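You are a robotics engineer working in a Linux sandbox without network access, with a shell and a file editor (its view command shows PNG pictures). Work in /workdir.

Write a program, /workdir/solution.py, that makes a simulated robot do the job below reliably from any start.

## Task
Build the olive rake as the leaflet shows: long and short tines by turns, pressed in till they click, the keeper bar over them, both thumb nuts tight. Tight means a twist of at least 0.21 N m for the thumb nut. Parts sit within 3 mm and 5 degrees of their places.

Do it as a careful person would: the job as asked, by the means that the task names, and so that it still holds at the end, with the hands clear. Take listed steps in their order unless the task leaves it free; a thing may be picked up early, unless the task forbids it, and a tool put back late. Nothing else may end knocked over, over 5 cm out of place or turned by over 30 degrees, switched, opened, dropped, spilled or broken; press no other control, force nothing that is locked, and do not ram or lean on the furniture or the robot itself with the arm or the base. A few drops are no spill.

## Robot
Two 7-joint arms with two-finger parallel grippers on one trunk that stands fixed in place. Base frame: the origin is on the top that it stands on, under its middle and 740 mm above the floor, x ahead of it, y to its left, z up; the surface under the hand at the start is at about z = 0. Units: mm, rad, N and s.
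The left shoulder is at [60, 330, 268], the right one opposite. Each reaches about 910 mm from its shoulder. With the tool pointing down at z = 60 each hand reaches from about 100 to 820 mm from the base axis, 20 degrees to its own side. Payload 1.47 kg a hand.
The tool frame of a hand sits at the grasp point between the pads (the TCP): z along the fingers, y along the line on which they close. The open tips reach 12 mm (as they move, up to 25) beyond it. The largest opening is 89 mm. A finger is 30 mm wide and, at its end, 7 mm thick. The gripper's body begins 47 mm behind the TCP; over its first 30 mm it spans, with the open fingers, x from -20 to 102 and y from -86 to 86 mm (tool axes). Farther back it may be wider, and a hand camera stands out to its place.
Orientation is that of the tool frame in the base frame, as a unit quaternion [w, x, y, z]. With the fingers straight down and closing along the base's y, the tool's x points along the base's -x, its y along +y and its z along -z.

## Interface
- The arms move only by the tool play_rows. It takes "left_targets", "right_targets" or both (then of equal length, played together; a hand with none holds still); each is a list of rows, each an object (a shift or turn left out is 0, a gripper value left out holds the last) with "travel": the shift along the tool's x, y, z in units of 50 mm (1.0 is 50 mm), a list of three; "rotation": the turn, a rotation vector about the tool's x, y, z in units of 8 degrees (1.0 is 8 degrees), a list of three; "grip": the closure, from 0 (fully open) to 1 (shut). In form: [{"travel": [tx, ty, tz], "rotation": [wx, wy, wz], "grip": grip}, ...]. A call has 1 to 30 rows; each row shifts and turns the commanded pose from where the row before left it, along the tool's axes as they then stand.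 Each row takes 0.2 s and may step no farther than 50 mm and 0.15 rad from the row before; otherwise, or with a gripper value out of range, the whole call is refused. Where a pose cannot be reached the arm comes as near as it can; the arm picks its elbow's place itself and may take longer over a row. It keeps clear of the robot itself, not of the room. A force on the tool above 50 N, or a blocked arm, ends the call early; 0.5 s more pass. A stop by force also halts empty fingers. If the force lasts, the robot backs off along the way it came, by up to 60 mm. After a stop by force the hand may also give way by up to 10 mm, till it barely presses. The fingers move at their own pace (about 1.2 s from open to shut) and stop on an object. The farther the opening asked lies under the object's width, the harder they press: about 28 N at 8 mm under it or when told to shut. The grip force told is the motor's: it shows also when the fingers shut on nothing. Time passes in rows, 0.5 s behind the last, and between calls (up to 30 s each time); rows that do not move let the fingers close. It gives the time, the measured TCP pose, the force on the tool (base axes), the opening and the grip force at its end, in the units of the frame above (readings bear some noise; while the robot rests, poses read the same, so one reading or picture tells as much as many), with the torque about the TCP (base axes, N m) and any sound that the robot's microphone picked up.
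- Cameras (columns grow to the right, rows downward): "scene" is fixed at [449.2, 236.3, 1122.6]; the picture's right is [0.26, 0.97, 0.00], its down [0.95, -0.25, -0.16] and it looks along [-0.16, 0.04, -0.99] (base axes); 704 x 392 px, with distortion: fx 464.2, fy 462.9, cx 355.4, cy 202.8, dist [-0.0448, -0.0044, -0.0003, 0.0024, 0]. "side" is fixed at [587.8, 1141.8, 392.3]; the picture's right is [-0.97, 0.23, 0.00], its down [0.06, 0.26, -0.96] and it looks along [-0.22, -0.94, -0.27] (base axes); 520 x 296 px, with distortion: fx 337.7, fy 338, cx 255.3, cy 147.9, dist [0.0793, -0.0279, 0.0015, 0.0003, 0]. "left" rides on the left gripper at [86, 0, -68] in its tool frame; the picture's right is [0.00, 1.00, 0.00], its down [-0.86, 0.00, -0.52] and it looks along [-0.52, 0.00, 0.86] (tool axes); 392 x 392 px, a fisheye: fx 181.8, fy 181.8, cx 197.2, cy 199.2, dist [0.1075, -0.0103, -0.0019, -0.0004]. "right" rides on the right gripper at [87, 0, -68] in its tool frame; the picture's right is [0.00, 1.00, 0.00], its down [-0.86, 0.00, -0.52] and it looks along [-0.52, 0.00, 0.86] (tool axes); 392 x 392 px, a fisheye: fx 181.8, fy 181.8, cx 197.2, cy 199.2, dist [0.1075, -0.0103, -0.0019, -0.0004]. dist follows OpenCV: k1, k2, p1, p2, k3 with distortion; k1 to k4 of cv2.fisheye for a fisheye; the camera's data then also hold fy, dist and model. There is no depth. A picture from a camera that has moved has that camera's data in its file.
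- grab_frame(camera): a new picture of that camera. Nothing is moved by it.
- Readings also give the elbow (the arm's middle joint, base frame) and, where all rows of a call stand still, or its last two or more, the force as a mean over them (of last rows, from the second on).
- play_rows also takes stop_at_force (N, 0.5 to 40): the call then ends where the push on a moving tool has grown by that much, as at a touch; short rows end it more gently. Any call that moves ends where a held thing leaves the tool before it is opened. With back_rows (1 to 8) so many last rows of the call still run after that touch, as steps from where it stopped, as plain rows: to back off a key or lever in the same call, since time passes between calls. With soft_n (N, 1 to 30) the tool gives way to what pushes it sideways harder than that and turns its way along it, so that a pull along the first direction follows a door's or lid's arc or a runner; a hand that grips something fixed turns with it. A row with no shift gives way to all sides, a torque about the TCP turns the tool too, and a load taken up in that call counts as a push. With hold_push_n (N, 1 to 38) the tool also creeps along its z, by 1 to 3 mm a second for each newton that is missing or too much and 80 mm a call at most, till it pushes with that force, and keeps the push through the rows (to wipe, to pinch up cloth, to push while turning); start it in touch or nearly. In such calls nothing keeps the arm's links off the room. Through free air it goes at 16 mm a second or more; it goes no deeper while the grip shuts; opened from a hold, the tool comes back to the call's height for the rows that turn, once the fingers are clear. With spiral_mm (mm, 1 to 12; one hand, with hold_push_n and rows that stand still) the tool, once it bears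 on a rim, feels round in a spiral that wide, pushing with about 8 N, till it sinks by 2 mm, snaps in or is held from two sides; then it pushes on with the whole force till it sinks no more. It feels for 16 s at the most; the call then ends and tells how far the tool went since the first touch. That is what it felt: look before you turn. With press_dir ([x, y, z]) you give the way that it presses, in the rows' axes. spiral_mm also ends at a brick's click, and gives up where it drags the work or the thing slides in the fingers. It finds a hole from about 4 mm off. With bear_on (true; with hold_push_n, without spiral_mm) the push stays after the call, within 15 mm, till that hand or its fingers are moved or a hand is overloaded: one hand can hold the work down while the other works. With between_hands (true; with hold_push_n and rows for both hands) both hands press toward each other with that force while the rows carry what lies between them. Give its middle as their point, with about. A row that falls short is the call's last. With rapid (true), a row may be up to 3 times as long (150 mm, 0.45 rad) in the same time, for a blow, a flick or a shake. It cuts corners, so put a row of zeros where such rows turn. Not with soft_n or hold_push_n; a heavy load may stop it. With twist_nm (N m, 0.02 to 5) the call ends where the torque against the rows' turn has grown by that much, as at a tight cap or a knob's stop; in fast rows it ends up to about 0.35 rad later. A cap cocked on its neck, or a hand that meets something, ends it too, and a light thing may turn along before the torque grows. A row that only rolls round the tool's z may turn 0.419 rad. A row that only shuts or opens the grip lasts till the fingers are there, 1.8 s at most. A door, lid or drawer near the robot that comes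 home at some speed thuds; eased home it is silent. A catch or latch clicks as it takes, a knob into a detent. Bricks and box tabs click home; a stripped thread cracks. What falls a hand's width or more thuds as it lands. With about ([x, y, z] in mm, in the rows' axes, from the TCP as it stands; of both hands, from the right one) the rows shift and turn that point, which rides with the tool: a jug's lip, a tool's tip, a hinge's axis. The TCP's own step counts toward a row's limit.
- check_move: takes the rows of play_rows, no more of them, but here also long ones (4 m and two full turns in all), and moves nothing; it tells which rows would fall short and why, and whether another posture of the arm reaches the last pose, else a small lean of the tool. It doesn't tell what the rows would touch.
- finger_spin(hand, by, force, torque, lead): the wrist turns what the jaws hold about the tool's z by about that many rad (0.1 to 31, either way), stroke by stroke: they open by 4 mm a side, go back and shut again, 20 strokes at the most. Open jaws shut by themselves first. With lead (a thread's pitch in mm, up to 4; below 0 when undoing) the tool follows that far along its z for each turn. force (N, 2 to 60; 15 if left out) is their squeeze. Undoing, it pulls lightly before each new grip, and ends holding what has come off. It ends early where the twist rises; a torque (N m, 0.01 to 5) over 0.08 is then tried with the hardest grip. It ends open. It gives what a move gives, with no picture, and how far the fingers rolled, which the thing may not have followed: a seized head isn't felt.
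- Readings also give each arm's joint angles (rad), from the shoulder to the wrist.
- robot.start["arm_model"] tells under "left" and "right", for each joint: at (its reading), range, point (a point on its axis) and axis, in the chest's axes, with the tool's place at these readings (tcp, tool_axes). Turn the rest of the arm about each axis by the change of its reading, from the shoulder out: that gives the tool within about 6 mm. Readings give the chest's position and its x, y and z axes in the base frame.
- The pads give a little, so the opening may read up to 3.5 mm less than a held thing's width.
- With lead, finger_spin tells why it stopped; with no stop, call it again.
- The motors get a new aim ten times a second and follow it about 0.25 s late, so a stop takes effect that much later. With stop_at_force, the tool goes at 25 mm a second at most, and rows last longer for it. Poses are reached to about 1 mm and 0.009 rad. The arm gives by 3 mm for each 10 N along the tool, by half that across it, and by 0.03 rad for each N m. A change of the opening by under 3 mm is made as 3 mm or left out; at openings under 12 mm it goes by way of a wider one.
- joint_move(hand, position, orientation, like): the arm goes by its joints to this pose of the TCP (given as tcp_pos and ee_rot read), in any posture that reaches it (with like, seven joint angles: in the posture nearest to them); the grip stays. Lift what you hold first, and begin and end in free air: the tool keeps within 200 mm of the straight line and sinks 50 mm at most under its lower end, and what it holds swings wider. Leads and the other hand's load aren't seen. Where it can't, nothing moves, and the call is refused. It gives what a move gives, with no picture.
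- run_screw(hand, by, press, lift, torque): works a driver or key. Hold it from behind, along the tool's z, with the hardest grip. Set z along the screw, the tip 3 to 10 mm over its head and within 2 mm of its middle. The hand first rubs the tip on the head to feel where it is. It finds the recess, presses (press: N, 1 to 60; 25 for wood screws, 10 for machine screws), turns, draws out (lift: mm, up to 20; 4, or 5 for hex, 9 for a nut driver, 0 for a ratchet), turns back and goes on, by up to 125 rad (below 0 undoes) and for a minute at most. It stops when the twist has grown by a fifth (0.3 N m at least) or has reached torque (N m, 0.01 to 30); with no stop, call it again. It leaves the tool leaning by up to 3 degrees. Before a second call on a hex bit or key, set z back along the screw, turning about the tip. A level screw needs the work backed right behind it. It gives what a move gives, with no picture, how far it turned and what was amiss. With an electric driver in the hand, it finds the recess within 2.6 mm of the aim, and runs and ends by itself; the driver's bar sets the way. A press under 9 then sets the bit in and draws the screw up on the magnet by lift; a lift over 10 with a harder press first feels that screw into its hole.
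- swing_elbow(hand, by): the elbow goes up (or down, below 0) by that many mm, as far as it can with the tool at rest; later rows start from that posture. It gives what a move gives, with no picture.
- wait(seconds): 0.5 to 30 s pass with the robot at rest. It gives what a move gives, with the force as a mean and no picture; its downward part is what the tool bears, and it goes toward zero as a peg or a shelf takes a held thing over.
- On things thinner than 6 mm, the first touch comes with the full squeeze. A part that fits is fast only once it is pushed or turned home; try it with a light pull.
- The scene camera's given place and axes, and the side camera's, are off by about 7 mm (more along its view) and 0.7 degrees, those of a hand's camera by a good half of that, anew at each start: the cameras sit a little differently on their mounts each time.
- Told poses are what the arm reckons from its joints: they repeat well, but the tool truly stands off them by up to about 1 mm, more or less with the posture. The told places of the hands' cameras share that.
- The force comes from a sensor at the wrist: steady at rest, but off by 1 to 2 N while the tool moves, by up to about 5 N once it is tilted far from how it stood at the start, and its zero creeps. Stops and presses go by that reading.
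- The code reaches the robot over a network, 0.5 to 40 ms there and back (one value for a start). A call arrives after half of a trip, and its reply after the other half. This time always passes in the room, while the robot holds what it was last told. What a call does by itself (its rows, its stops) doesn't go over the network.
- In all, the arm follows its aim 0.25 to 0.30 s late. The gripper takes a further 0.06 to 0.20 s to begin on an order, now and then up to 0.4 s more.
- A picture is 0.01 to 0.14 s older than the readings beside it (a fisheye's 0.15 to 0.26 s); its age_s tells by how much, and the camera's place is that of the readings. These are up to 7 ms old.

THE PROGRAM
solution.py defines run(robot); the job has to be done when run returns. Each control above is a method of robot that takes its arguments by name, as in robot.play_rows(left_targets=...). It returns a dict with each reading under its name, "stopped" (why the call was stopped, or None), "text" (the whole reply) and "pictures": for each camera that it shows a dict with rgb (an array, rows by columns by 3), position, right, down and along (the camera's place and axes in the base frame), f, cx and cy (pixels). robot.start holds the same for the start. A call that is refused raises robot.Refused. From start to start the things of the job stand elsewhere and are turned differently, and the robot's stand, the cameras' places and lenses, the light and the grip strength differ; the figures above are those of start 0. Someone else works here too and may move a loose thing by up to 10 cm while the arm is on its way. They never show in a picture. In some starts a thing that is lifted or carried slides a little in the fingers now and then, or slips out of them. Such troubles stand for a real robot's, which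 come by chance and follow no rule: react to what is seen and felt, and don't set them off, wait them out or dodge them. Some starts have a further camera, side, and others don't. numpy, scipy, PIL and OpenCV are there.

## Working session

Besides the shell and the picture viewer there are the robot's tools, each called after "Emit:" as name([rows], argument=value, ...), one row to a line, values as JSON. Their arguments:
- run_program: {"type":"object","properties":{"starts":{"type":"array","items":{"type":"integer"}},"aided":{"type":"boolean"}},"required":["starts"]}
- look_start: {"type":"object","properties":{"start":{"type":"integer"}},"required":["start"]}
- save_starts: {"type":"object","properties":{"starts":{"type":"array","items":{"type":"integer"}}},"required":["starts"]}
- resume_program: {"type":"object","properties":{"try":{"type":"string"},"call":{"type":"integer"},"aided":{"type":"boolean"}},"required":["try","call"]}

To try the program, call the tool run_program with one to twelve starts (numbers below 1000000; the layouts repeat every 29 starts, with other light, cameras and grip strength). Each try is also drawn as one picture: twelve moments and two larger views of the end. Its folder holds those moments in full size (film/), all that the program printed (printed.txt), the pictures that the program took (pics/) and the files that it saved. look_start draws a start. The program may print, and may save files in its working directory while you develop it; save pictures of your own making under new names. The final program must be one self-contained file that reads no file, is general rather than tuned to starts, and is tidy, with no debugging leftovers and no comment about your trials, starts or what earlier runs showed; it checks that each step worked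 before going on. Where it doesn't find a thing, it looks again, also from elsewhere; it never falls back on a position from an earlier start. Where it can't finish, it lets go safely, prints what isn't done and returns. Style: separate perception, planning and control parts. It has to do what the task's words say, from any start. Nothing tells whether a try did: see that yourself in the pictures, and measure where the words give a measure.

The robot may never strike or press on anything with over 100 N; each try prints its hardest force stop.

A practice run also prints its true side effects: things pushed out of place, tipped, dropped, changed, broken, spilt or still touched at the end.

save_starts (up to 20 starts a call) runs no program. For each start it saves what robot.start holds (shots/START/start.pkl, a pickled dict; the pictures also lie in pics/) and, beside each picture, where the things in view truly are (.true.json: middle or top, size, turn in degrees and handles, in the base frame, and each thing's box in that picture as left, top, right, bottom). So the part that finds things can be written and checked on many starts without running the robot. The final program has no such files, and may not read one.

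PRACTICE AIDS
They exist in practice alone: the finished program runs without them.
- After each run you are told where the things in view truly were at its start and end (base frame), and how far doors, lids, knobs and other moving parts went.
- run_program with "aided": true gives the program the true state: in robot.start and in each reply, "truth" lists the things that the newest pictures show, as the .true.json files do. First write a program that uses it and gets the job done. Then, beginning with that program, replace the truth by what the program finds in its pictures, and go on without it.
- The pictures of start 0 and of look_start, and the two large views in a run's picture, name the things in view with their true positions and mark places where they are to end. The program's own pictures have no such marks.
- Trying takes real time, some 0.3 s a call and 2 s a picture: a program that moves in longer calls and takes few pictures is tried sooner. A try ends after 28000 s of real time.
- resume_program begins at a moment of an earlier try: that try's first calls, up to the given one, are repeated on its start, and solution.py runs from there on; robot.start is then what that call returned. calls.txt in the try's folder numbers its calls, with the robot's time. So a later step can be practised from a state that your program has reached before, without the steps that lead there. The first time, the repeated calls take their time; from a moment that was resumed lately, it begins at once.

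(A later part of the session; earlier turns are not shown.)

View /workdir/v/out.png

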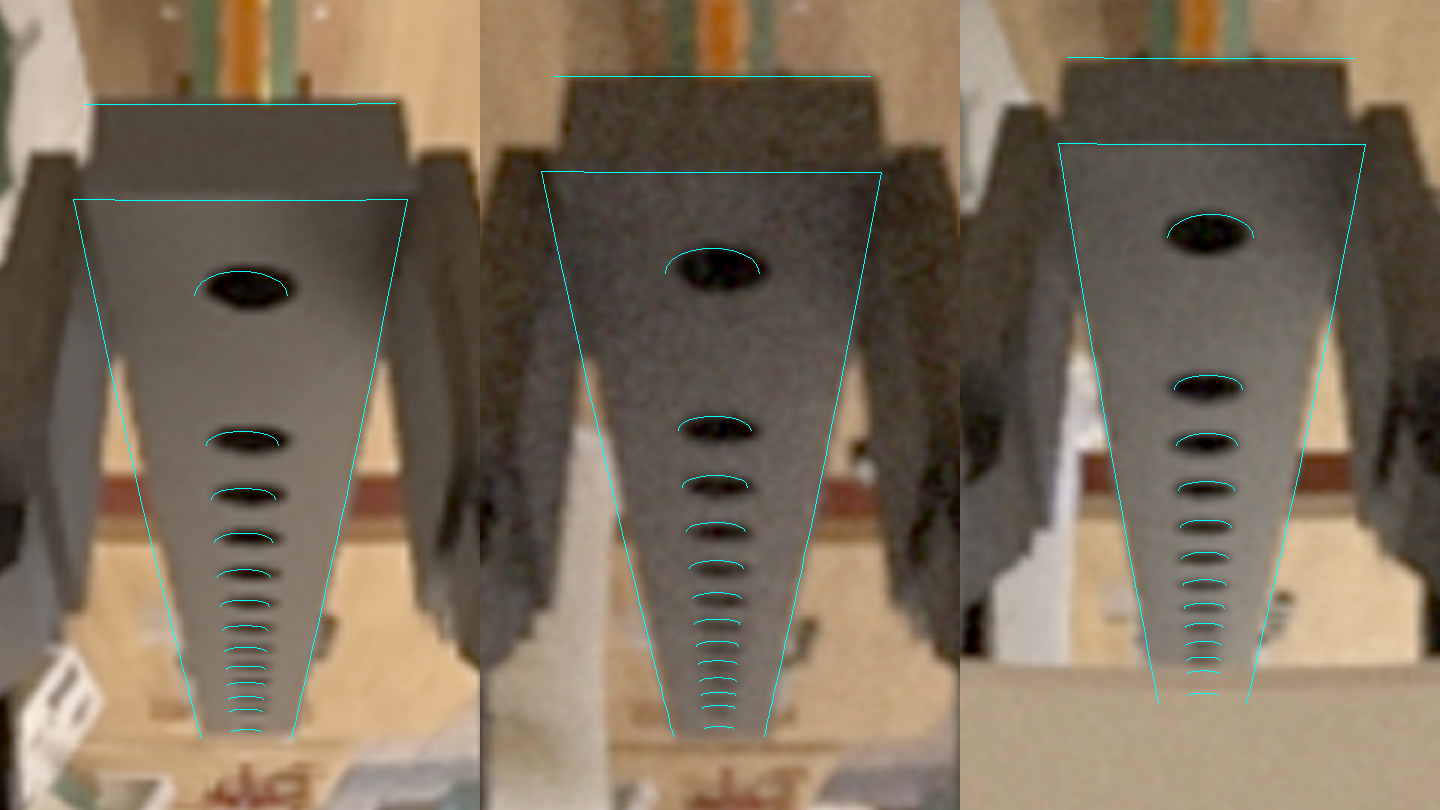

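```bash
cd /workdir && ls src && wc -l src/*.py && cat build.sh && cat src/a_base.py src/b_view.py
```

```text
a_base.py
b_view.py
c_find.py
d_tine.py
e_plan.py
h_arm.py
j_job.py
k_loose.py
z_dev.py
  135 src/a_base.py
  191 src/b_view.py
  160 src/c_find.py
   82 src/d_tine.py
  305 src/e_plan.py
  155 src/h_arm.py
  219 src/j_job.py
  280 src/k_loose.py
   36 src/z_dev.py
 1563 total
#!/bin/bash
cd /workdir; cat src/[a-y]_*.py > core.py
if [ "$1" = final ]; then cp core.py solution.py; else cat core.py src/z_dev.py > solution.py; fi
python -c "import core"
"""Builds the olive rake: long tines, short tines, keeper bar, two thumb nuts.

The file has four parts: geometry, perception (pictures to places), planning (places to
poses and paths) and control (the robot's moves and the steps of the job).
Lengths are in mm, angles in rad, forces in N, twists in N m.
"""
import itertools
from dataclasses import dataclass

import cv2
import numpy as np
from scipy.optimize import least_squares
from scipy.spatial.transform import Rotation

# The kit. Places along the head are counted from its middle, heights from the table.
HEAD_LENGTH, HEAD_WIDTH = 340.0, 32.0
SOCKET_Z, SOCKET_RADIUS = 118.0, 6.2
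SOCKETS = 22.0 * np.arange(-5, 6)
STUDS, STUD_TOP = (-152.0, 152.0), 160.0
RACK_Z, RACK_PITCH = 30.0, 34.0
SHANK, COLLAR, COLLAR_RADIUS = 18.0, 10.0, 7.0
BAR_LENGTH, BAR_WIDTH, BAR_HEIGHT, BAR_SEAT = 340.0, 32.0, 12.0, 130.0
NUT_RADIUS, NUT_HEIGHT, NUT_LEAD = 15.0, 16.0, 1.25
NUT_BORE, NUT_LEAD_IN, NUT_TIGHT = 4.0, 10.0, 0.21


@dataclass(frozen=True)
class TineKind:
    name: str
    length: float
    grip: float        # where the TCP holds it, from its foot
    sockets: tuple

    def radius(self, along):
        body = np.interp(along, [SHANK + COLLAR, self.length], [4.5, 3.0])
        return np.where((along > SHANK) & (along < SHANK + COLLAR), COLLAR_RADIUS, body)


LONG = TineKind("long", 153.0, 148.0, tuple(SOCKETS[0::2]))
SHORT = TineKind("short", 113.0, 118.0, tuple(SOCKETS[1::2]))

UP = np.array([0.0, 0.0, 1.0])
HANDS = ("left", "right")


# ======================================================================================
# Geometry
# ======================================================================================

def vec(*values):
    return np.array(values, float)


def norm(v):
    return np.linalg.norm(v, axis=-1)


def wrap(angle):
    return (angle + np.pi) % (2 * np.pi) - np.pi


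def heading(angle):
    return vec(np.cos(angle), np.sin(angle), 0.0)


def bearing(v):
    return np.arctan2(v[..., 1], v[..., 0])


def at_height(point, z):
    return vec(point[0], point[1], z)


def turn(rotation_vector):
    return Rotation.from_rotvec(rotation_vector).as_matrix()


def turn_vector(matrix):
    return Rotation.from_matrix(matrix).as_rotvec()


def pointing_down(yaw, tilt=0.0):
    """Tool axes with the camera's side toward yaw; a tilt above 0 raises the camera."""
    side = heading(yaw)
    return np.column_stack([side, np.cross(-UP, side), -UP]) @ turn([0.0, tilt, 0.0])


@dataclass
class Pose:
    """A frame: its origin and its axes (columns) in the base frame."""
    p: np.ndarray
    R: np.ndarray

    @staticmethod
    def level(point, yaw):
        return Pose(np.array(point, float), turn(UP * yaw))

    @staticmethod
    def placing(local, point, R):
        """The frame with axes R that has its own point `local` at `point`."""
        return Pose(point - R @ local, R)

    @property
    def yaw(self):
        return bearing(self.R[:, 0])

    def to_base(self, local):
        return self.p + np.asarray(local, float) @ self.R.T

    def to_local(self, point):
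        return (np.asarray(point, float) - self.p) @ self.R

    def within(self, frame):
        """This frame in another frame's axes."""
        return Pose(frame.to_local(self.p), frame.R.T @ self.R)

    def carrying(self, part):
        """Where a part is, whose frame is given in this frame's axes."""
        return Pose(self.to_base(part.p), self.R @ part.R)

    def carrier(self, part):
        """Where the carrier of a part stands, when the part is at this frame."""
        return Pose.placing(part.p, self.p, self.R @ part.R.T)

    def shifted(self, shift):
        return Pose(self.p + shift, self.R)

    def raised(self, by):
        return self.shifted(UP * by)

    def gap(self, other):
        """Distance and angle to another frame."""
        return norm(other.p - self.p), norm(turn_vector(self.R.T @ other.R))


# ======================================================================================
# Perception
# ======================================================================================

class View:
    """A picture with its camera's model. `mount` corrects the camera's told place and axes."""

    def __init__(self, picture, mount=np.zeros(6)):
        self.picture = picture
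        self.rgb = picture["rgb"]
        told = np.array([picture["right"], picture["down"], picture["along"]], float)
        self.position = np.array(picture["position"]) + mount[:3] @ told
        self.axes = turn(mount[3:]) @ told
        self.focal = vec(picture["f"], picture.get("fy", picture["f"]))
        self.centre = vec(picture["cx"], picture["cy"])
        self.dist = list(picture.get("dist", [])) + [0.0] * 5
        self.fisheye = picture.get("model") == "fisheye"
        self.usable = np.full(self.rgb.shape[:2], 0 if self.fisheye else 255, np.uint8)
        if self.fisheye:
            middle = tuple(int(c) for c in self.centre)
            cv2.circle(self.usable, middle, int(1.17 * self.focal[0]), 255, -1)

    def project(self, points):
        x, y, z = np.moveaxis((points - self.position) @ self.axes.T, -1, 0)
        k = self.dist
        if self.fisheye:
            radius = np.hypot(x, y) + 1e-9
            angle = np.minimum(np.arctan2(radius, z), 1.6)
            scale = angle * np.polyval([k[3], k[2], k[1], k[0], 1.0], angle ** 2) / radius
            flat = x * scale, y * scale
        else:
            depth = np.maximum(z, 0.6 * np.hypot(x, y) + 1e-9)
            a, b = x / depth, y / depth
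            r2 = a * a + b * b
            scale = np.polyval([k[4], k[1], k[0], 1.0], r2)
            flat = (a * scale + 2 * k[2] * a * b + k[3] * (r2 + 2 * a * a),
                    b * scale + 2 * k[3] * a * b + k[2] * (r2 + 2 * b * b))
        return np.stack(flat, -1) * self.focal + self.centre

    def hide(self, points):
        """Leaves out the part of the picture that the hull of these points covers."""
        pixels = np.clip(self.project(points), -2000, 3000).astype(np.int32)
        cv2.fillConvexPoly(self.usable, cv2.convexHull(pixels), 0)


class Patch:
    """A view laid out on the x-y plane of a frame: columns run along x, rows along y."""

    def __init__(self, view, frame, half_x, half_y, step):
        self.frame, self.step = frame, step
        self.xs = step * np.arange(-int(half_x / step), int(half_x / step) + 1)
        self.ys = step * np.arange(-int(half_y / step), int(half_y / step) + 1)
        x, y = np.meshgrid(self.xs, self.ys)
        self.pixels = view.project(frame.to_base(np.stack([x, y, 0 * x], -1))).astype(np.float32)
        self.rgb = np.maximum(cv2.remap(view.rgb.astype(np.float32), self.pixels, None,
                                        cv2.INTER_CUBIC), 0.0)
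        self.seen = cv2.remap(view.usable, self.pixels, None, cv2.INTER_NEAREST) > 0

    def smooth(self, image, sigma):
        return cv2.GaussianBlur(image.astype(np.float32), (0, 0), sigma / self.step)

    def sample(self, image, x, y):
        """The image's values at places in the frame, for arrays of one shape."""
        x, y = np.broadcast_arrays(x, y)
        cols = ((x - self.xs[0]) / self.step).astype(np.float32).reshape(-1, x.shape[-1])
        rows = ((y - self.ys[0]) / self.step).astype(np.float32).reshape(-1, x.shape[-1])
        image = image.astype(np.float32)
        parts = [cv2.remap(image, cols[i:i + 30000], rows[i:i + 30000], cv2.INTER_LINEAR)
                 for i in range(0, len(cols), 30000)]
        return np.concatenate(parts).reshape(x.shape)

    def kernel(self, reach, shape):
        """An averaging kernel over the places (x, y) for which shape(x, y) holds."""
        count = int(reach / self.step) + 1
        span = self.step * np.arange(-count, count + 1)
        weights = shape(*np.meshgrid(span, span)).astype(np.float32)
        return weights / weights.sum()

    def mean(self, image, kernel):
        return cv2.filter2D(image.astype(np.float32), -1, kernel, borderType=cv2.BORDER_CONSTANT)

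    def ring_mean(self, image, inner, outer):
        return self.mean(image, self.kernel(
            outer, lambda x, y: (np.hypot(x, y) >= inner) & (np.hypot(x, y) <= outer)))

    def point(self, row, col):
        return self.frame.to_base([self.xs[col], self.ys[row], 0.0])


def ramp(value, low, high):
    return np.clip((value - low) / (high - low), 0.0, 1.0)


def greenness(rgb):
    red, green, blue = np.moveaxis(rgb, -1, 0)
    return ramp((green - np.maximum(red, blue)) / (green + 15.0), 0.04, 0.16)


def best_strip(patch, evidence, length, width, rim, yaws):
    """The strip with most evidence on it and least around it: its frame and that lead."""
    best = (None, -np.inf)
    for yaw in yaws:
        def inside(x, y, margin=0.0):
            along = x * np.cos(yaw) + y * np.sin(yaw)
            across = y * np.cos(yaw) - x * np.sin(yaw)
            return (abs(along) <= length / 2 + margin) & (abs(across) <= width / 2 + margin)
        reach = length / 2 + width + rim
        kernel = (patch.kernel(reach, inside)
                  - patch.kernel(reach, lambda x, y: inside(x, y, rim) & ~inside(x, y, rim / 3)))
        score = patch.mean(evidence, kernel)
        row, col = np.unravel_index(np.argmax(score), score.shape)
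        if score[row, col] > best[1]:
            best = (Pose.level(patch.point(row, col), patch.frame.yaw + yaw), score[row, col])
    return best


def find_head(views):
    """The head's rough frame (x along it, y away from the robot), or None."""
    found = []
    for view in views:
        patch = Patch(view, Pose.level([350.0, 0.0, SOCKET_Z], 0.0), 500, 700, 5.0)
        green = greenness(patch.smooth(patch.rgb, 3.0)) * patch.seen
        found.append(best_strip(patch, green, HEAD_LENGTH, HEAD_WIDTH, 45.0,
                                np.radians(np.arange(0, 180, 2.5))))
    frame, score = max(found, key=lambda item: item[1])
    if score < 0.4:
        return None
    facing_away = frame.R[:, 1] @ frame.p > 0
    return Pose.level(at_height(frame.p, 0.0), frame.yaw + (0.0 if facing_away else np.pi))


def fit_circle(patch, image, x, y, radius, reach):
    """The middle of the circle near (x, y) across which the image rises most evenly."""
    angles = np.linspace(0, 2 * np.pi, 36, endpoint=False)
    span = np.linspace(-reach, reach, 25)
    xs, ys = np.meshgrid(x + span, y + span)

    def ring(r):
        return patch.sample(image, xs[..., None] + r * np.cos(angles),
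                            ys[..., None] + r * np.sin(angles))
    rise = ring(radius + 0.7) - ring(radius - 0.7)
    score = np.tanh(rise / (np.percentile(abs(rise), 75) + 1e-6)).mean(-1)
    weights = np.maximum(score - 0.93 * score.max(), 0.0) + 1e-12
    return np.average(xs, weights=weights), np.average(ys, weights=weights), score.max()


def find_sockets(view, head, slack):
    """The pixels of the head's sockets by their numbers. The frame may be off by `slack`."""
    patch = Patch(view, head.raised(SOCKET_Z), 135 + slack, 25 + 1.5 * slack, 0.5)
    rgb = patch.smooth(patch.rgb, 0.5)
    level = np.log(rgb[..., 1] + 8.0)
    around = patch.ring_mean(greenness(rgb) * patch.seen, 8.0, 10.5)
    dip = patch.ring_mean(level, 8.0, 10.5) - patch.ring_mean(level, 0.0, 5.5)
    hole = ramp(dip, 0.0, 0.8) * ramp(around, 0.6, 0.9)
    shifts = np.arange(-slack, slack + 0.1, 1.0)
    dx, dy, slope, scale = (grid.ravel() for grid in np.meshgrid(
        shifts, shifts, np.linspace(-1, 1, 15) * slack / 300, np.linspace(0.94, 1.06, 9)))
    xs = dx[:, None] + scale[:, None] * SOCKETS
    ys = dy[:, None] + slope[:, None] * SOCKETS
    scores = patch.sample(hole, xs, ys)
    best = np.argmax(scores.sum(1))
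    found = {}
    for number in np.flatnonzero(scores[best] > 0.25):
        x, y, fit = fit_circle(patch, level, xs[best, number], ys[best, number],
                               SOCKET_RADIUS * scale[best], 2.5)
        if fit > 0.55:
            found[number] = view.project(patch.frame.to_base([x, y, 0.0]))
    return found


def fit_head_and_mount(sightings, head):
    """The head's frame and the camera's mount error that explain the sockets seen.

    Each sighting is a picture with its find_sockets result. Also gives the misfit in pixels.
    """
    spread = vec(4.0, 4.0, 6.0, 0.008, 0.008, 0.008)

    def unpack(values):
        return Pose.level(head.p + vec(*values[:2], 0.0), head.yaw + values[2] / 200), values[3:] * spread

    def misfits(values):
        frame, mount = unpack(values)
        return np.concatenate([
            (View(picture, mount).project(frame.to_base([[SOCKETS[n], 0.0, SOCKET_Z] for n in found]))
             - np.array(list(found.values()))).ravel() for picture, found in sightings])

    fit = least_squares(lambda values: np.r_[misfits(values), 0.6 * values[3:]], np.zeros(9),
                        loss="soft_l1", f_scale=0.7)
    return *unpack(fit.x), float(np.sqrt(np.mean(misfits(fit.x) ** 2)))
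```

```bash
cd /workdir && cat src/c_find.py src/d_tine.py
```

```text
def climb(score, spread, rounds=5, count=400):
    """The offsets, searched within about `spread`, at which score(offsets) peaks, and that peak."""
    random = np.random.default_rng(0)
    middle, spread = np.zeros(len(spread)), np.array(spread, float)
    for _ in range(rounds):
        trials = middle + spread * random.uniform(-1, 1, (count, len(spread)))
        best = trials[np.argsort(score(trials))[-count // 25:]]
        middle, spread = best.mean(0), np.maximum(2.5 * best.std(0), 0.25 * spread)
    return middle, float(score(middle[None])[0])


def edge_score(view, image, inner, outer, scale):
    """How plainly the image stands higher at the inner points than at their outer partners."""
    def sample(points):
        pixels = view.project(points).astype(np.float32)
        return (cv2.remap(image, pixels, None, cv2.INTER_LINEAR),
                cv2.remap(view.usable, pixels, None, cv2.INTER_NEAREST) > 0)
    (high, seen_in), (low, seen_out) = sample(inner), sample(outer)
    seen = seen_in & seen_out
    return (np.tanh((high - low) / scale) * seen).sum(-1) / np.maximum(seen.sum(-1), seen.shape[-1] / 3)


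def vividness(rgb):
    """High on orange, yellow and brass, lower on wood, about 0 on grey and green."""
    rgb = cv2.GaussianBlur(rgb.astype(np.float32), (0, 0), 0.6)
    return (rgb[..., 0] - rgb[..., 2]) / (rgb[..., 0] + rgb[..., 2] + 25.0)


def darkness(rgb):
    return -np.log(cv2.GaussianBlur(rgb[..., 0].astype(np.float32), (0, 0), 0.6) + 20.0)


def tine_score(view, image, feet, axes, kind, span=(0.0, 1.0), band=1.3):
    """How well the sides of tines with these feet and axes (N x 3) show in a vividness image."""
    start = SHANK + COLLAR + 10.0
    along = start + (kind.length - 4.0 - start) * np.linspace(*span, 12)
    middles = feet[:, None] + along[:, None] * axes[:, None]
    side = np.cross(axes[:, None], middles - view.position)
    side /= norm(side)[..., None]
    radius = kind.radius(along)[:, None]
    return np.minimum(*(edge_score(view, image, middles + sign * (radius - band) * side,
                                   middles + sign * (radius + band) * side, 0.12) for sign in (-1, 1)))


def find_rack(view, head, side):
    """The kind and the feet of the tines that stand in line beyond this end of the head."""
    image, best = vividness(view.rgb), (0.0, None, None)
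    for kind in (LONG, SHORT):
        row = side * RACK_PITCH * np.arange(len(kind.sockets))

        def feet(places):
            u, n = places[:, :1] + row, places[:, 1:] + 0 * row
            return head.to_base(np.stack([u, n, 0 * u + RACK_Z - SHANK], -1))

        def score(places, band=1.3):
            points = feet(places).reshape(-1, 3)
            scores = tine_score(view, image, points, np.tile(UP, (len(points), 1)), kind, band=band)
            return scores.reshape(len(places), -1).mean(1)

        grid = np.array(list(itertools.product(side * np.arange(200, 300, 2.0), np.arange(-40, 31, 2.0))))
        rough = grid[np.argmax(score(grid, 2.5))]
        offsets, fit = climb(lambda trials: score(rough + trials), [2.5, 2.5])
        # Five short tines would also fit in a row of six long ones.
        if fit > 0.4 and fit * len(row) * kind.length > best[0]:
            best = (fit * len(row) * kind.length, kind, list(feet((rough + offsets)[None])[0]))
    return best[1:] if best[0] else None


def find_leaflet_front(view, head):
    """Along the head, how far behind it the bare table ends."""
    patch = Patch(view, Pose(head.to_base([0, 250, 0]), head.R), 450, 195, 5.0)
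    vivid = vividness(patch.rgb)
    wood = np.percentile(vivid[patch.seen], 85)
    taken = patch.ring_mean((vivid < 0.6 * wood) | ~patch.seen, 0.0, 12.0) > 0.4
    taken[-4:] = True
    return [(u, 250 + patch.ys[np.argmax(taken[:, abs(patch.xs - u) <= 45].any(1))])
            for u in np.arange(-405, 406, 90)]


def find_bar(view, around, half_x, half_y):
    """The rough frame of a dark bar that lies on the table, and a score from 0 to 1."""
    patch = Patch(view, around.raised(BAR_HEIGHT), half_x + 200, half_y + 200, 5.0)
    rgb = patch.smooth(patch.rgb, 3.0)
    wood = np.percentile(rgb[..., 0][patch.seen], 60) if patch.seen.any() else 255.0
    grey = 1 - ramp(np.ptp(rgb, axis=-1) / (rgb.max(-1) + 20.0), 0.18, 0.32)
    dark = grey * (1 - ramp(rgb[..., 0] / wood, 0.55, 0.75)) * patch.seen
    frame, score = best_strip(patch, dark, BAR_LENGTH, BAR_WIDTH, 30.0, np.radians(np.arange(0, 180, 2.0)))
    return Pose(at_height(frame.p, 0.0), frame.R), score


def bar_edges(eye, band):
    """Pairs of points inside and outside the bar's outline and holes, in its own frame."""
    def level(outside):
        return 0.0 if outside else BAR_HEIGHT
    pairs = []
    for sign in (-1, 1):
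        y, x = sign * BAR_WIDTH / 2, sign * BAR_LENGTH / 2
        z = level(sign * eye[1] > BAR_WIDTH / 2)
        pairs += [((u, y - sign * band, z), (u, y + sign * band, z)) for u in np.linspace(-162, 162, 19)]
        z = level(sign * eye[0] > BAR_LENGTH / 2)
        pairs += [((x - sign * band, n, z), (x + sign * band, n, z)) for n in np.linspace(-12, 12, 9)]
    return np.array(pairs).transpose(1, 0, 2)


def fit_bar(view, frame, spread):
    """The bar's frame near the given one (spread: three shifts, three turns), and the fit."""
    image = darkness(view.rgb)
    for band, share in ((4.0, 1.0), (1.5, 0.3)):
        inner, outer = bar_edges(frame.to_local(view.position), band)

        def score(trials):
            R = frame.R @ turn(trials[:, 3:])
            origin = frame.to_base(trials[:, :3])[:, None]
            return edge_score(view, image, origin + inner @ R.transpose(0, 2, 1),
                              origin + outer @ R.transpose(0, 2, 1), 0.5)
        offsets, fit = climb(score, share * np.array(spread))
        frame = Pose(frame.to_base(offsets[:3]), frame.R @ turn(offsets[3:]))
    return frame, fit


def find_nuts(view, around, half_x, half_y):
    """Brass discs on the table as (score, place), the likeliest first."""
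    patch = Patch(view, around.raised(0.7 * NUT_HEIGHT), half_x, half_y, 2.0)
    colour = np.log(patch.smooth(patch.rgb, 2.0) + 15.0)
    features = np.stack([0.6 * colour[..., 1], 1.5 * (colour[..., 1] - colour[..., 2])], -1)
    body = patch.ring_mean(features, 5.0, 11.0)

    def around_each(image, radius):
        steps = np.round(radius / patch.step * np.array([heading(a)[:2] for a in np.arange(12) * np.pi / 6]))
        return np.array([np.roll(image, step.astype(int), (0, 1)) for step in steps])
    apart = np.sort(norm(around_each(features, 22.0) - body), axis=0)[2]
    uneven = norm(around_each(features, 9.0) - body).mean(0)
    red, green, blue = np.moveaxis(patch.ring_mean(colour, 5.0, 11.0), -1, 0)
    brass = (green - blue > 0.2) & (red - green > -0.08) & (red - green < 0.75 * (green - blue) + 0.05)
    score = (apart - 0.8 * uneven) * brass * (patch.ring_mean(patch.seen, 0.0, 16.0) > 0.9)
    peaks = np.argwhere((score > 0.1) & (score >= cv2.dilate(score, np.ones((15, 15), np.uint8))))
    return sorted(((float(score[row, col]), at_height(patch.point(row, col), 0.0)) for row, col in peaks),
                  key=lambda item: -item[0])


def fit_nut(view, face, reach):
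    """The middle of the nut's top face near the origin of the frame `face`, or None."""
    patch = Patch(view, face, reach + 25, reach + 25, 0.5)
    rgb = patch.smooth(patch.rgb, 0.5)
    level = np.log(rgb[..., 1] + 15.0)
    yellow = level - np.log(rgb[..., 2] + 15.0)
    mean = patch.ring_mean(level, 6.5, 12.5)
    spread = np.sqrt(np.maximum(patch.ring_mean(level ** 2, 6.5, 12.5) - mean ** 2, 0.0))
    beyond = [patch.ring_mean(image, 6.5, 12.5) - patch.ring_mean(image, 17.0, 22.0) for image in (level, yellow)]
    score = (ramp(mean - patch.ring_mean(level, 0.0, 3.0) - 1.5 * spread, 0.0, 1.5)
             * ramp(np.hypot(beyond[0], 1.5 * beyond[1]), 0.08, 0.3)
             * (patch.ring_mean(yellow, 6.5, 12.5) > 0.2))
    score *= np.hypot(*np.meshgrid(patch.xs, patch.ys)) <= reach
    row, col = np.unravel_index(np.argmax(score), score.shape)
    if score[row, col] < 0.1:
        return None
    x, y, _ = fit_circle(patch, level, patch.xs[col], patch.ys[row], NUT_BORE, 2.0)
    return face.to_base([x, y, 0.0])


def tine_likeness(view):
    """From 0 on wood and on all that is duller, to 1 on a tine's colour."""
    vivid = vividness(view.rgb)
    wood = np.percentile(vivid[view.usable > 0], 75)
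    return ramp(vivid, wood, wood + 0.45 * (1 - wood))


class TineTemplate:
    """A tine's silhouette in one view, to be tried at places near a given one."""

    def __init__(self, view, image, kind, tine, upto=None):
        self.view, self.image = view, image
        sight = (tine.p - view.position) / norm(tine.p - view.position)
        slope = min(np.tan(np.arccos(abs(sight @ tine.R[:, 2]))), 5.0)
        self.along = np.arange(-6.0 - 10.0 / slope, upto or kind.length + 10.0, 2.5)
        self.across = np.arange(-12.0, 12.1, 1.5)
        sections = np.arange(0.5, kind.length, 1.0)
        ahead = np.maximum(abs(self.along[:, None, None] - sections) - 0.5, 0.0) * slope
        inside = (kind.radius(sections) - np.hypot(ahead, self.across[:, None])).max(-1)
        self.shape = cv2.GaussianBlur(ramp(inside, -1.0, 1.0), (0, 0), 0.7).ravel()

    def match(self, feet, axes):
        """The correlation, from -1 to 1, for tines with these feet and axes (N x 3 each)."""
        middles = feet[:, None] + self.along[:, None] * axes[:, None]
        side = np.cross(axes[:, None], middles - self.view.position)
        points = middles[:, :, None] + self.across[:, None] * (side / norm(side)[..., None])[:, :, None]
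        pixels = self.view.project(points.reshape(len(feet), -1, 3)).astype(np.float32)
        values = cv2.remap(self.image, pixels, None, cv2.INTER_LINEAR)
        seen = cv2.remap(self.view.usable, pixels, None, cv2.INTER_NEAREST) > 0
        share = seen.mean(1)
        a, b = ((x - (x * seen).mean(1, keepdims=True) / (share[:, None] + 1e-6)) * seen
                for x in (values, self.shape))
        return (a * b).mean(1) / (np.sqrt((a * a).mean(1) * (b * b).mean(1)) + 2e-3) * ramp(share, 0.2, 0.6)


def lying(middle, yaw, slope, kind):
    """The frame of a tine (z from its foot to its tip, y level) that lies about its middle."""
    R = turn(UP * yaw) @ turn([0.0, np.pi / 2 - slope, 0.0])
    return Pose.placing(UP * kind.length / 2, middle, R)


def find_fallen_tine(view, around, half_x, half_y, kind):
    """The rough frame of a tine that lies about, whichever way round, and a score from 0 to 1."""
    patch = Patch(view, around.raised(8.0), half_x, half_y, 2.5)
    evidence = cv2.remap(tine_likeness(view), patch.pixels, None, cv2.INTER_LINEAR) * patch.seen
    frame, score = best_strip(patch, evidence, 0.9 * kind.length, 7.0, 15.0, np.radians(np.arange(0, 180, 3.0)))
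    return lying(frame.p, frame.yaw, 0.0, kind), score


def fit_fallen_tine(views, rough, kind):
    """The frame of a tine near the rough one from views taken apart, and the fit."""
    middle, yaw = rough.to_base(UP * kind.length / 2), bearing(rough.R[:, 2])
    sight = (views[0].position - middle) / (views[0].position - middle)[2]
    results = []
    for end in (0.0, np.pi):
        templates = [TineTemplate(view, tine_likeness(view), kind, lying(middle, yaw + end, 0.0, kind)) for view in views]

        def unpack(trials):
            along, across, rise, swing, slope = trials.T[..., None]
            axes = np.cos(swing + end) * heading(yaw) + np.sin(swing + end) * heading(yaw + np.pi / 2)
            axes = np.cos(slope) * axes + np.sin(slope) * UP
            middles = middle + along * heading(yaw) + across * heading(yaw + np.pi / 2) + (rise + 14.0) * sight
            return middles - axes * kind.length / 2, axes

        best, fit = climb(lambda trials: np.mean([t.match(*unpack(trials)) for t in templates], 0),
                          [16.0, 5.0, 20.0, 0.08, 0.35], rounds=9)
        foot, axis = (values[0] for values in unpack(best[None]))
        results.append((lying(foot + axis * kind.length / 2, bearing(axis), best[4], kind), fit))
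    return max(results, key=lambda result: result[1])


def fit_held_tine(view, pose, foot, kind):
    """Where the foot of a tine is, in tool axes, that may have swung about the pads; and the fit."""
    pads = vec(foot[0], 0.0, 12.0)
    swings = np.radians(np.arange(-25.0, 25.0, 0.1))
    axes = -np.column_stack([np.sin(swings), 0 * swings, np.cos(swings)])
    feet = pads - (foot[2] - pads[2]) * axes
    tine = Pose(pose.to_base(foot), pose.R @ turn([np.pi, 0, 0]))
    fits = TineTemplate(view, vividness(view.rgb), kind, tine, 60.0).match(pose.to_base(feet), axes @ pose.R.T)
    return feet[np.argmax(fits)], fits.max()
```

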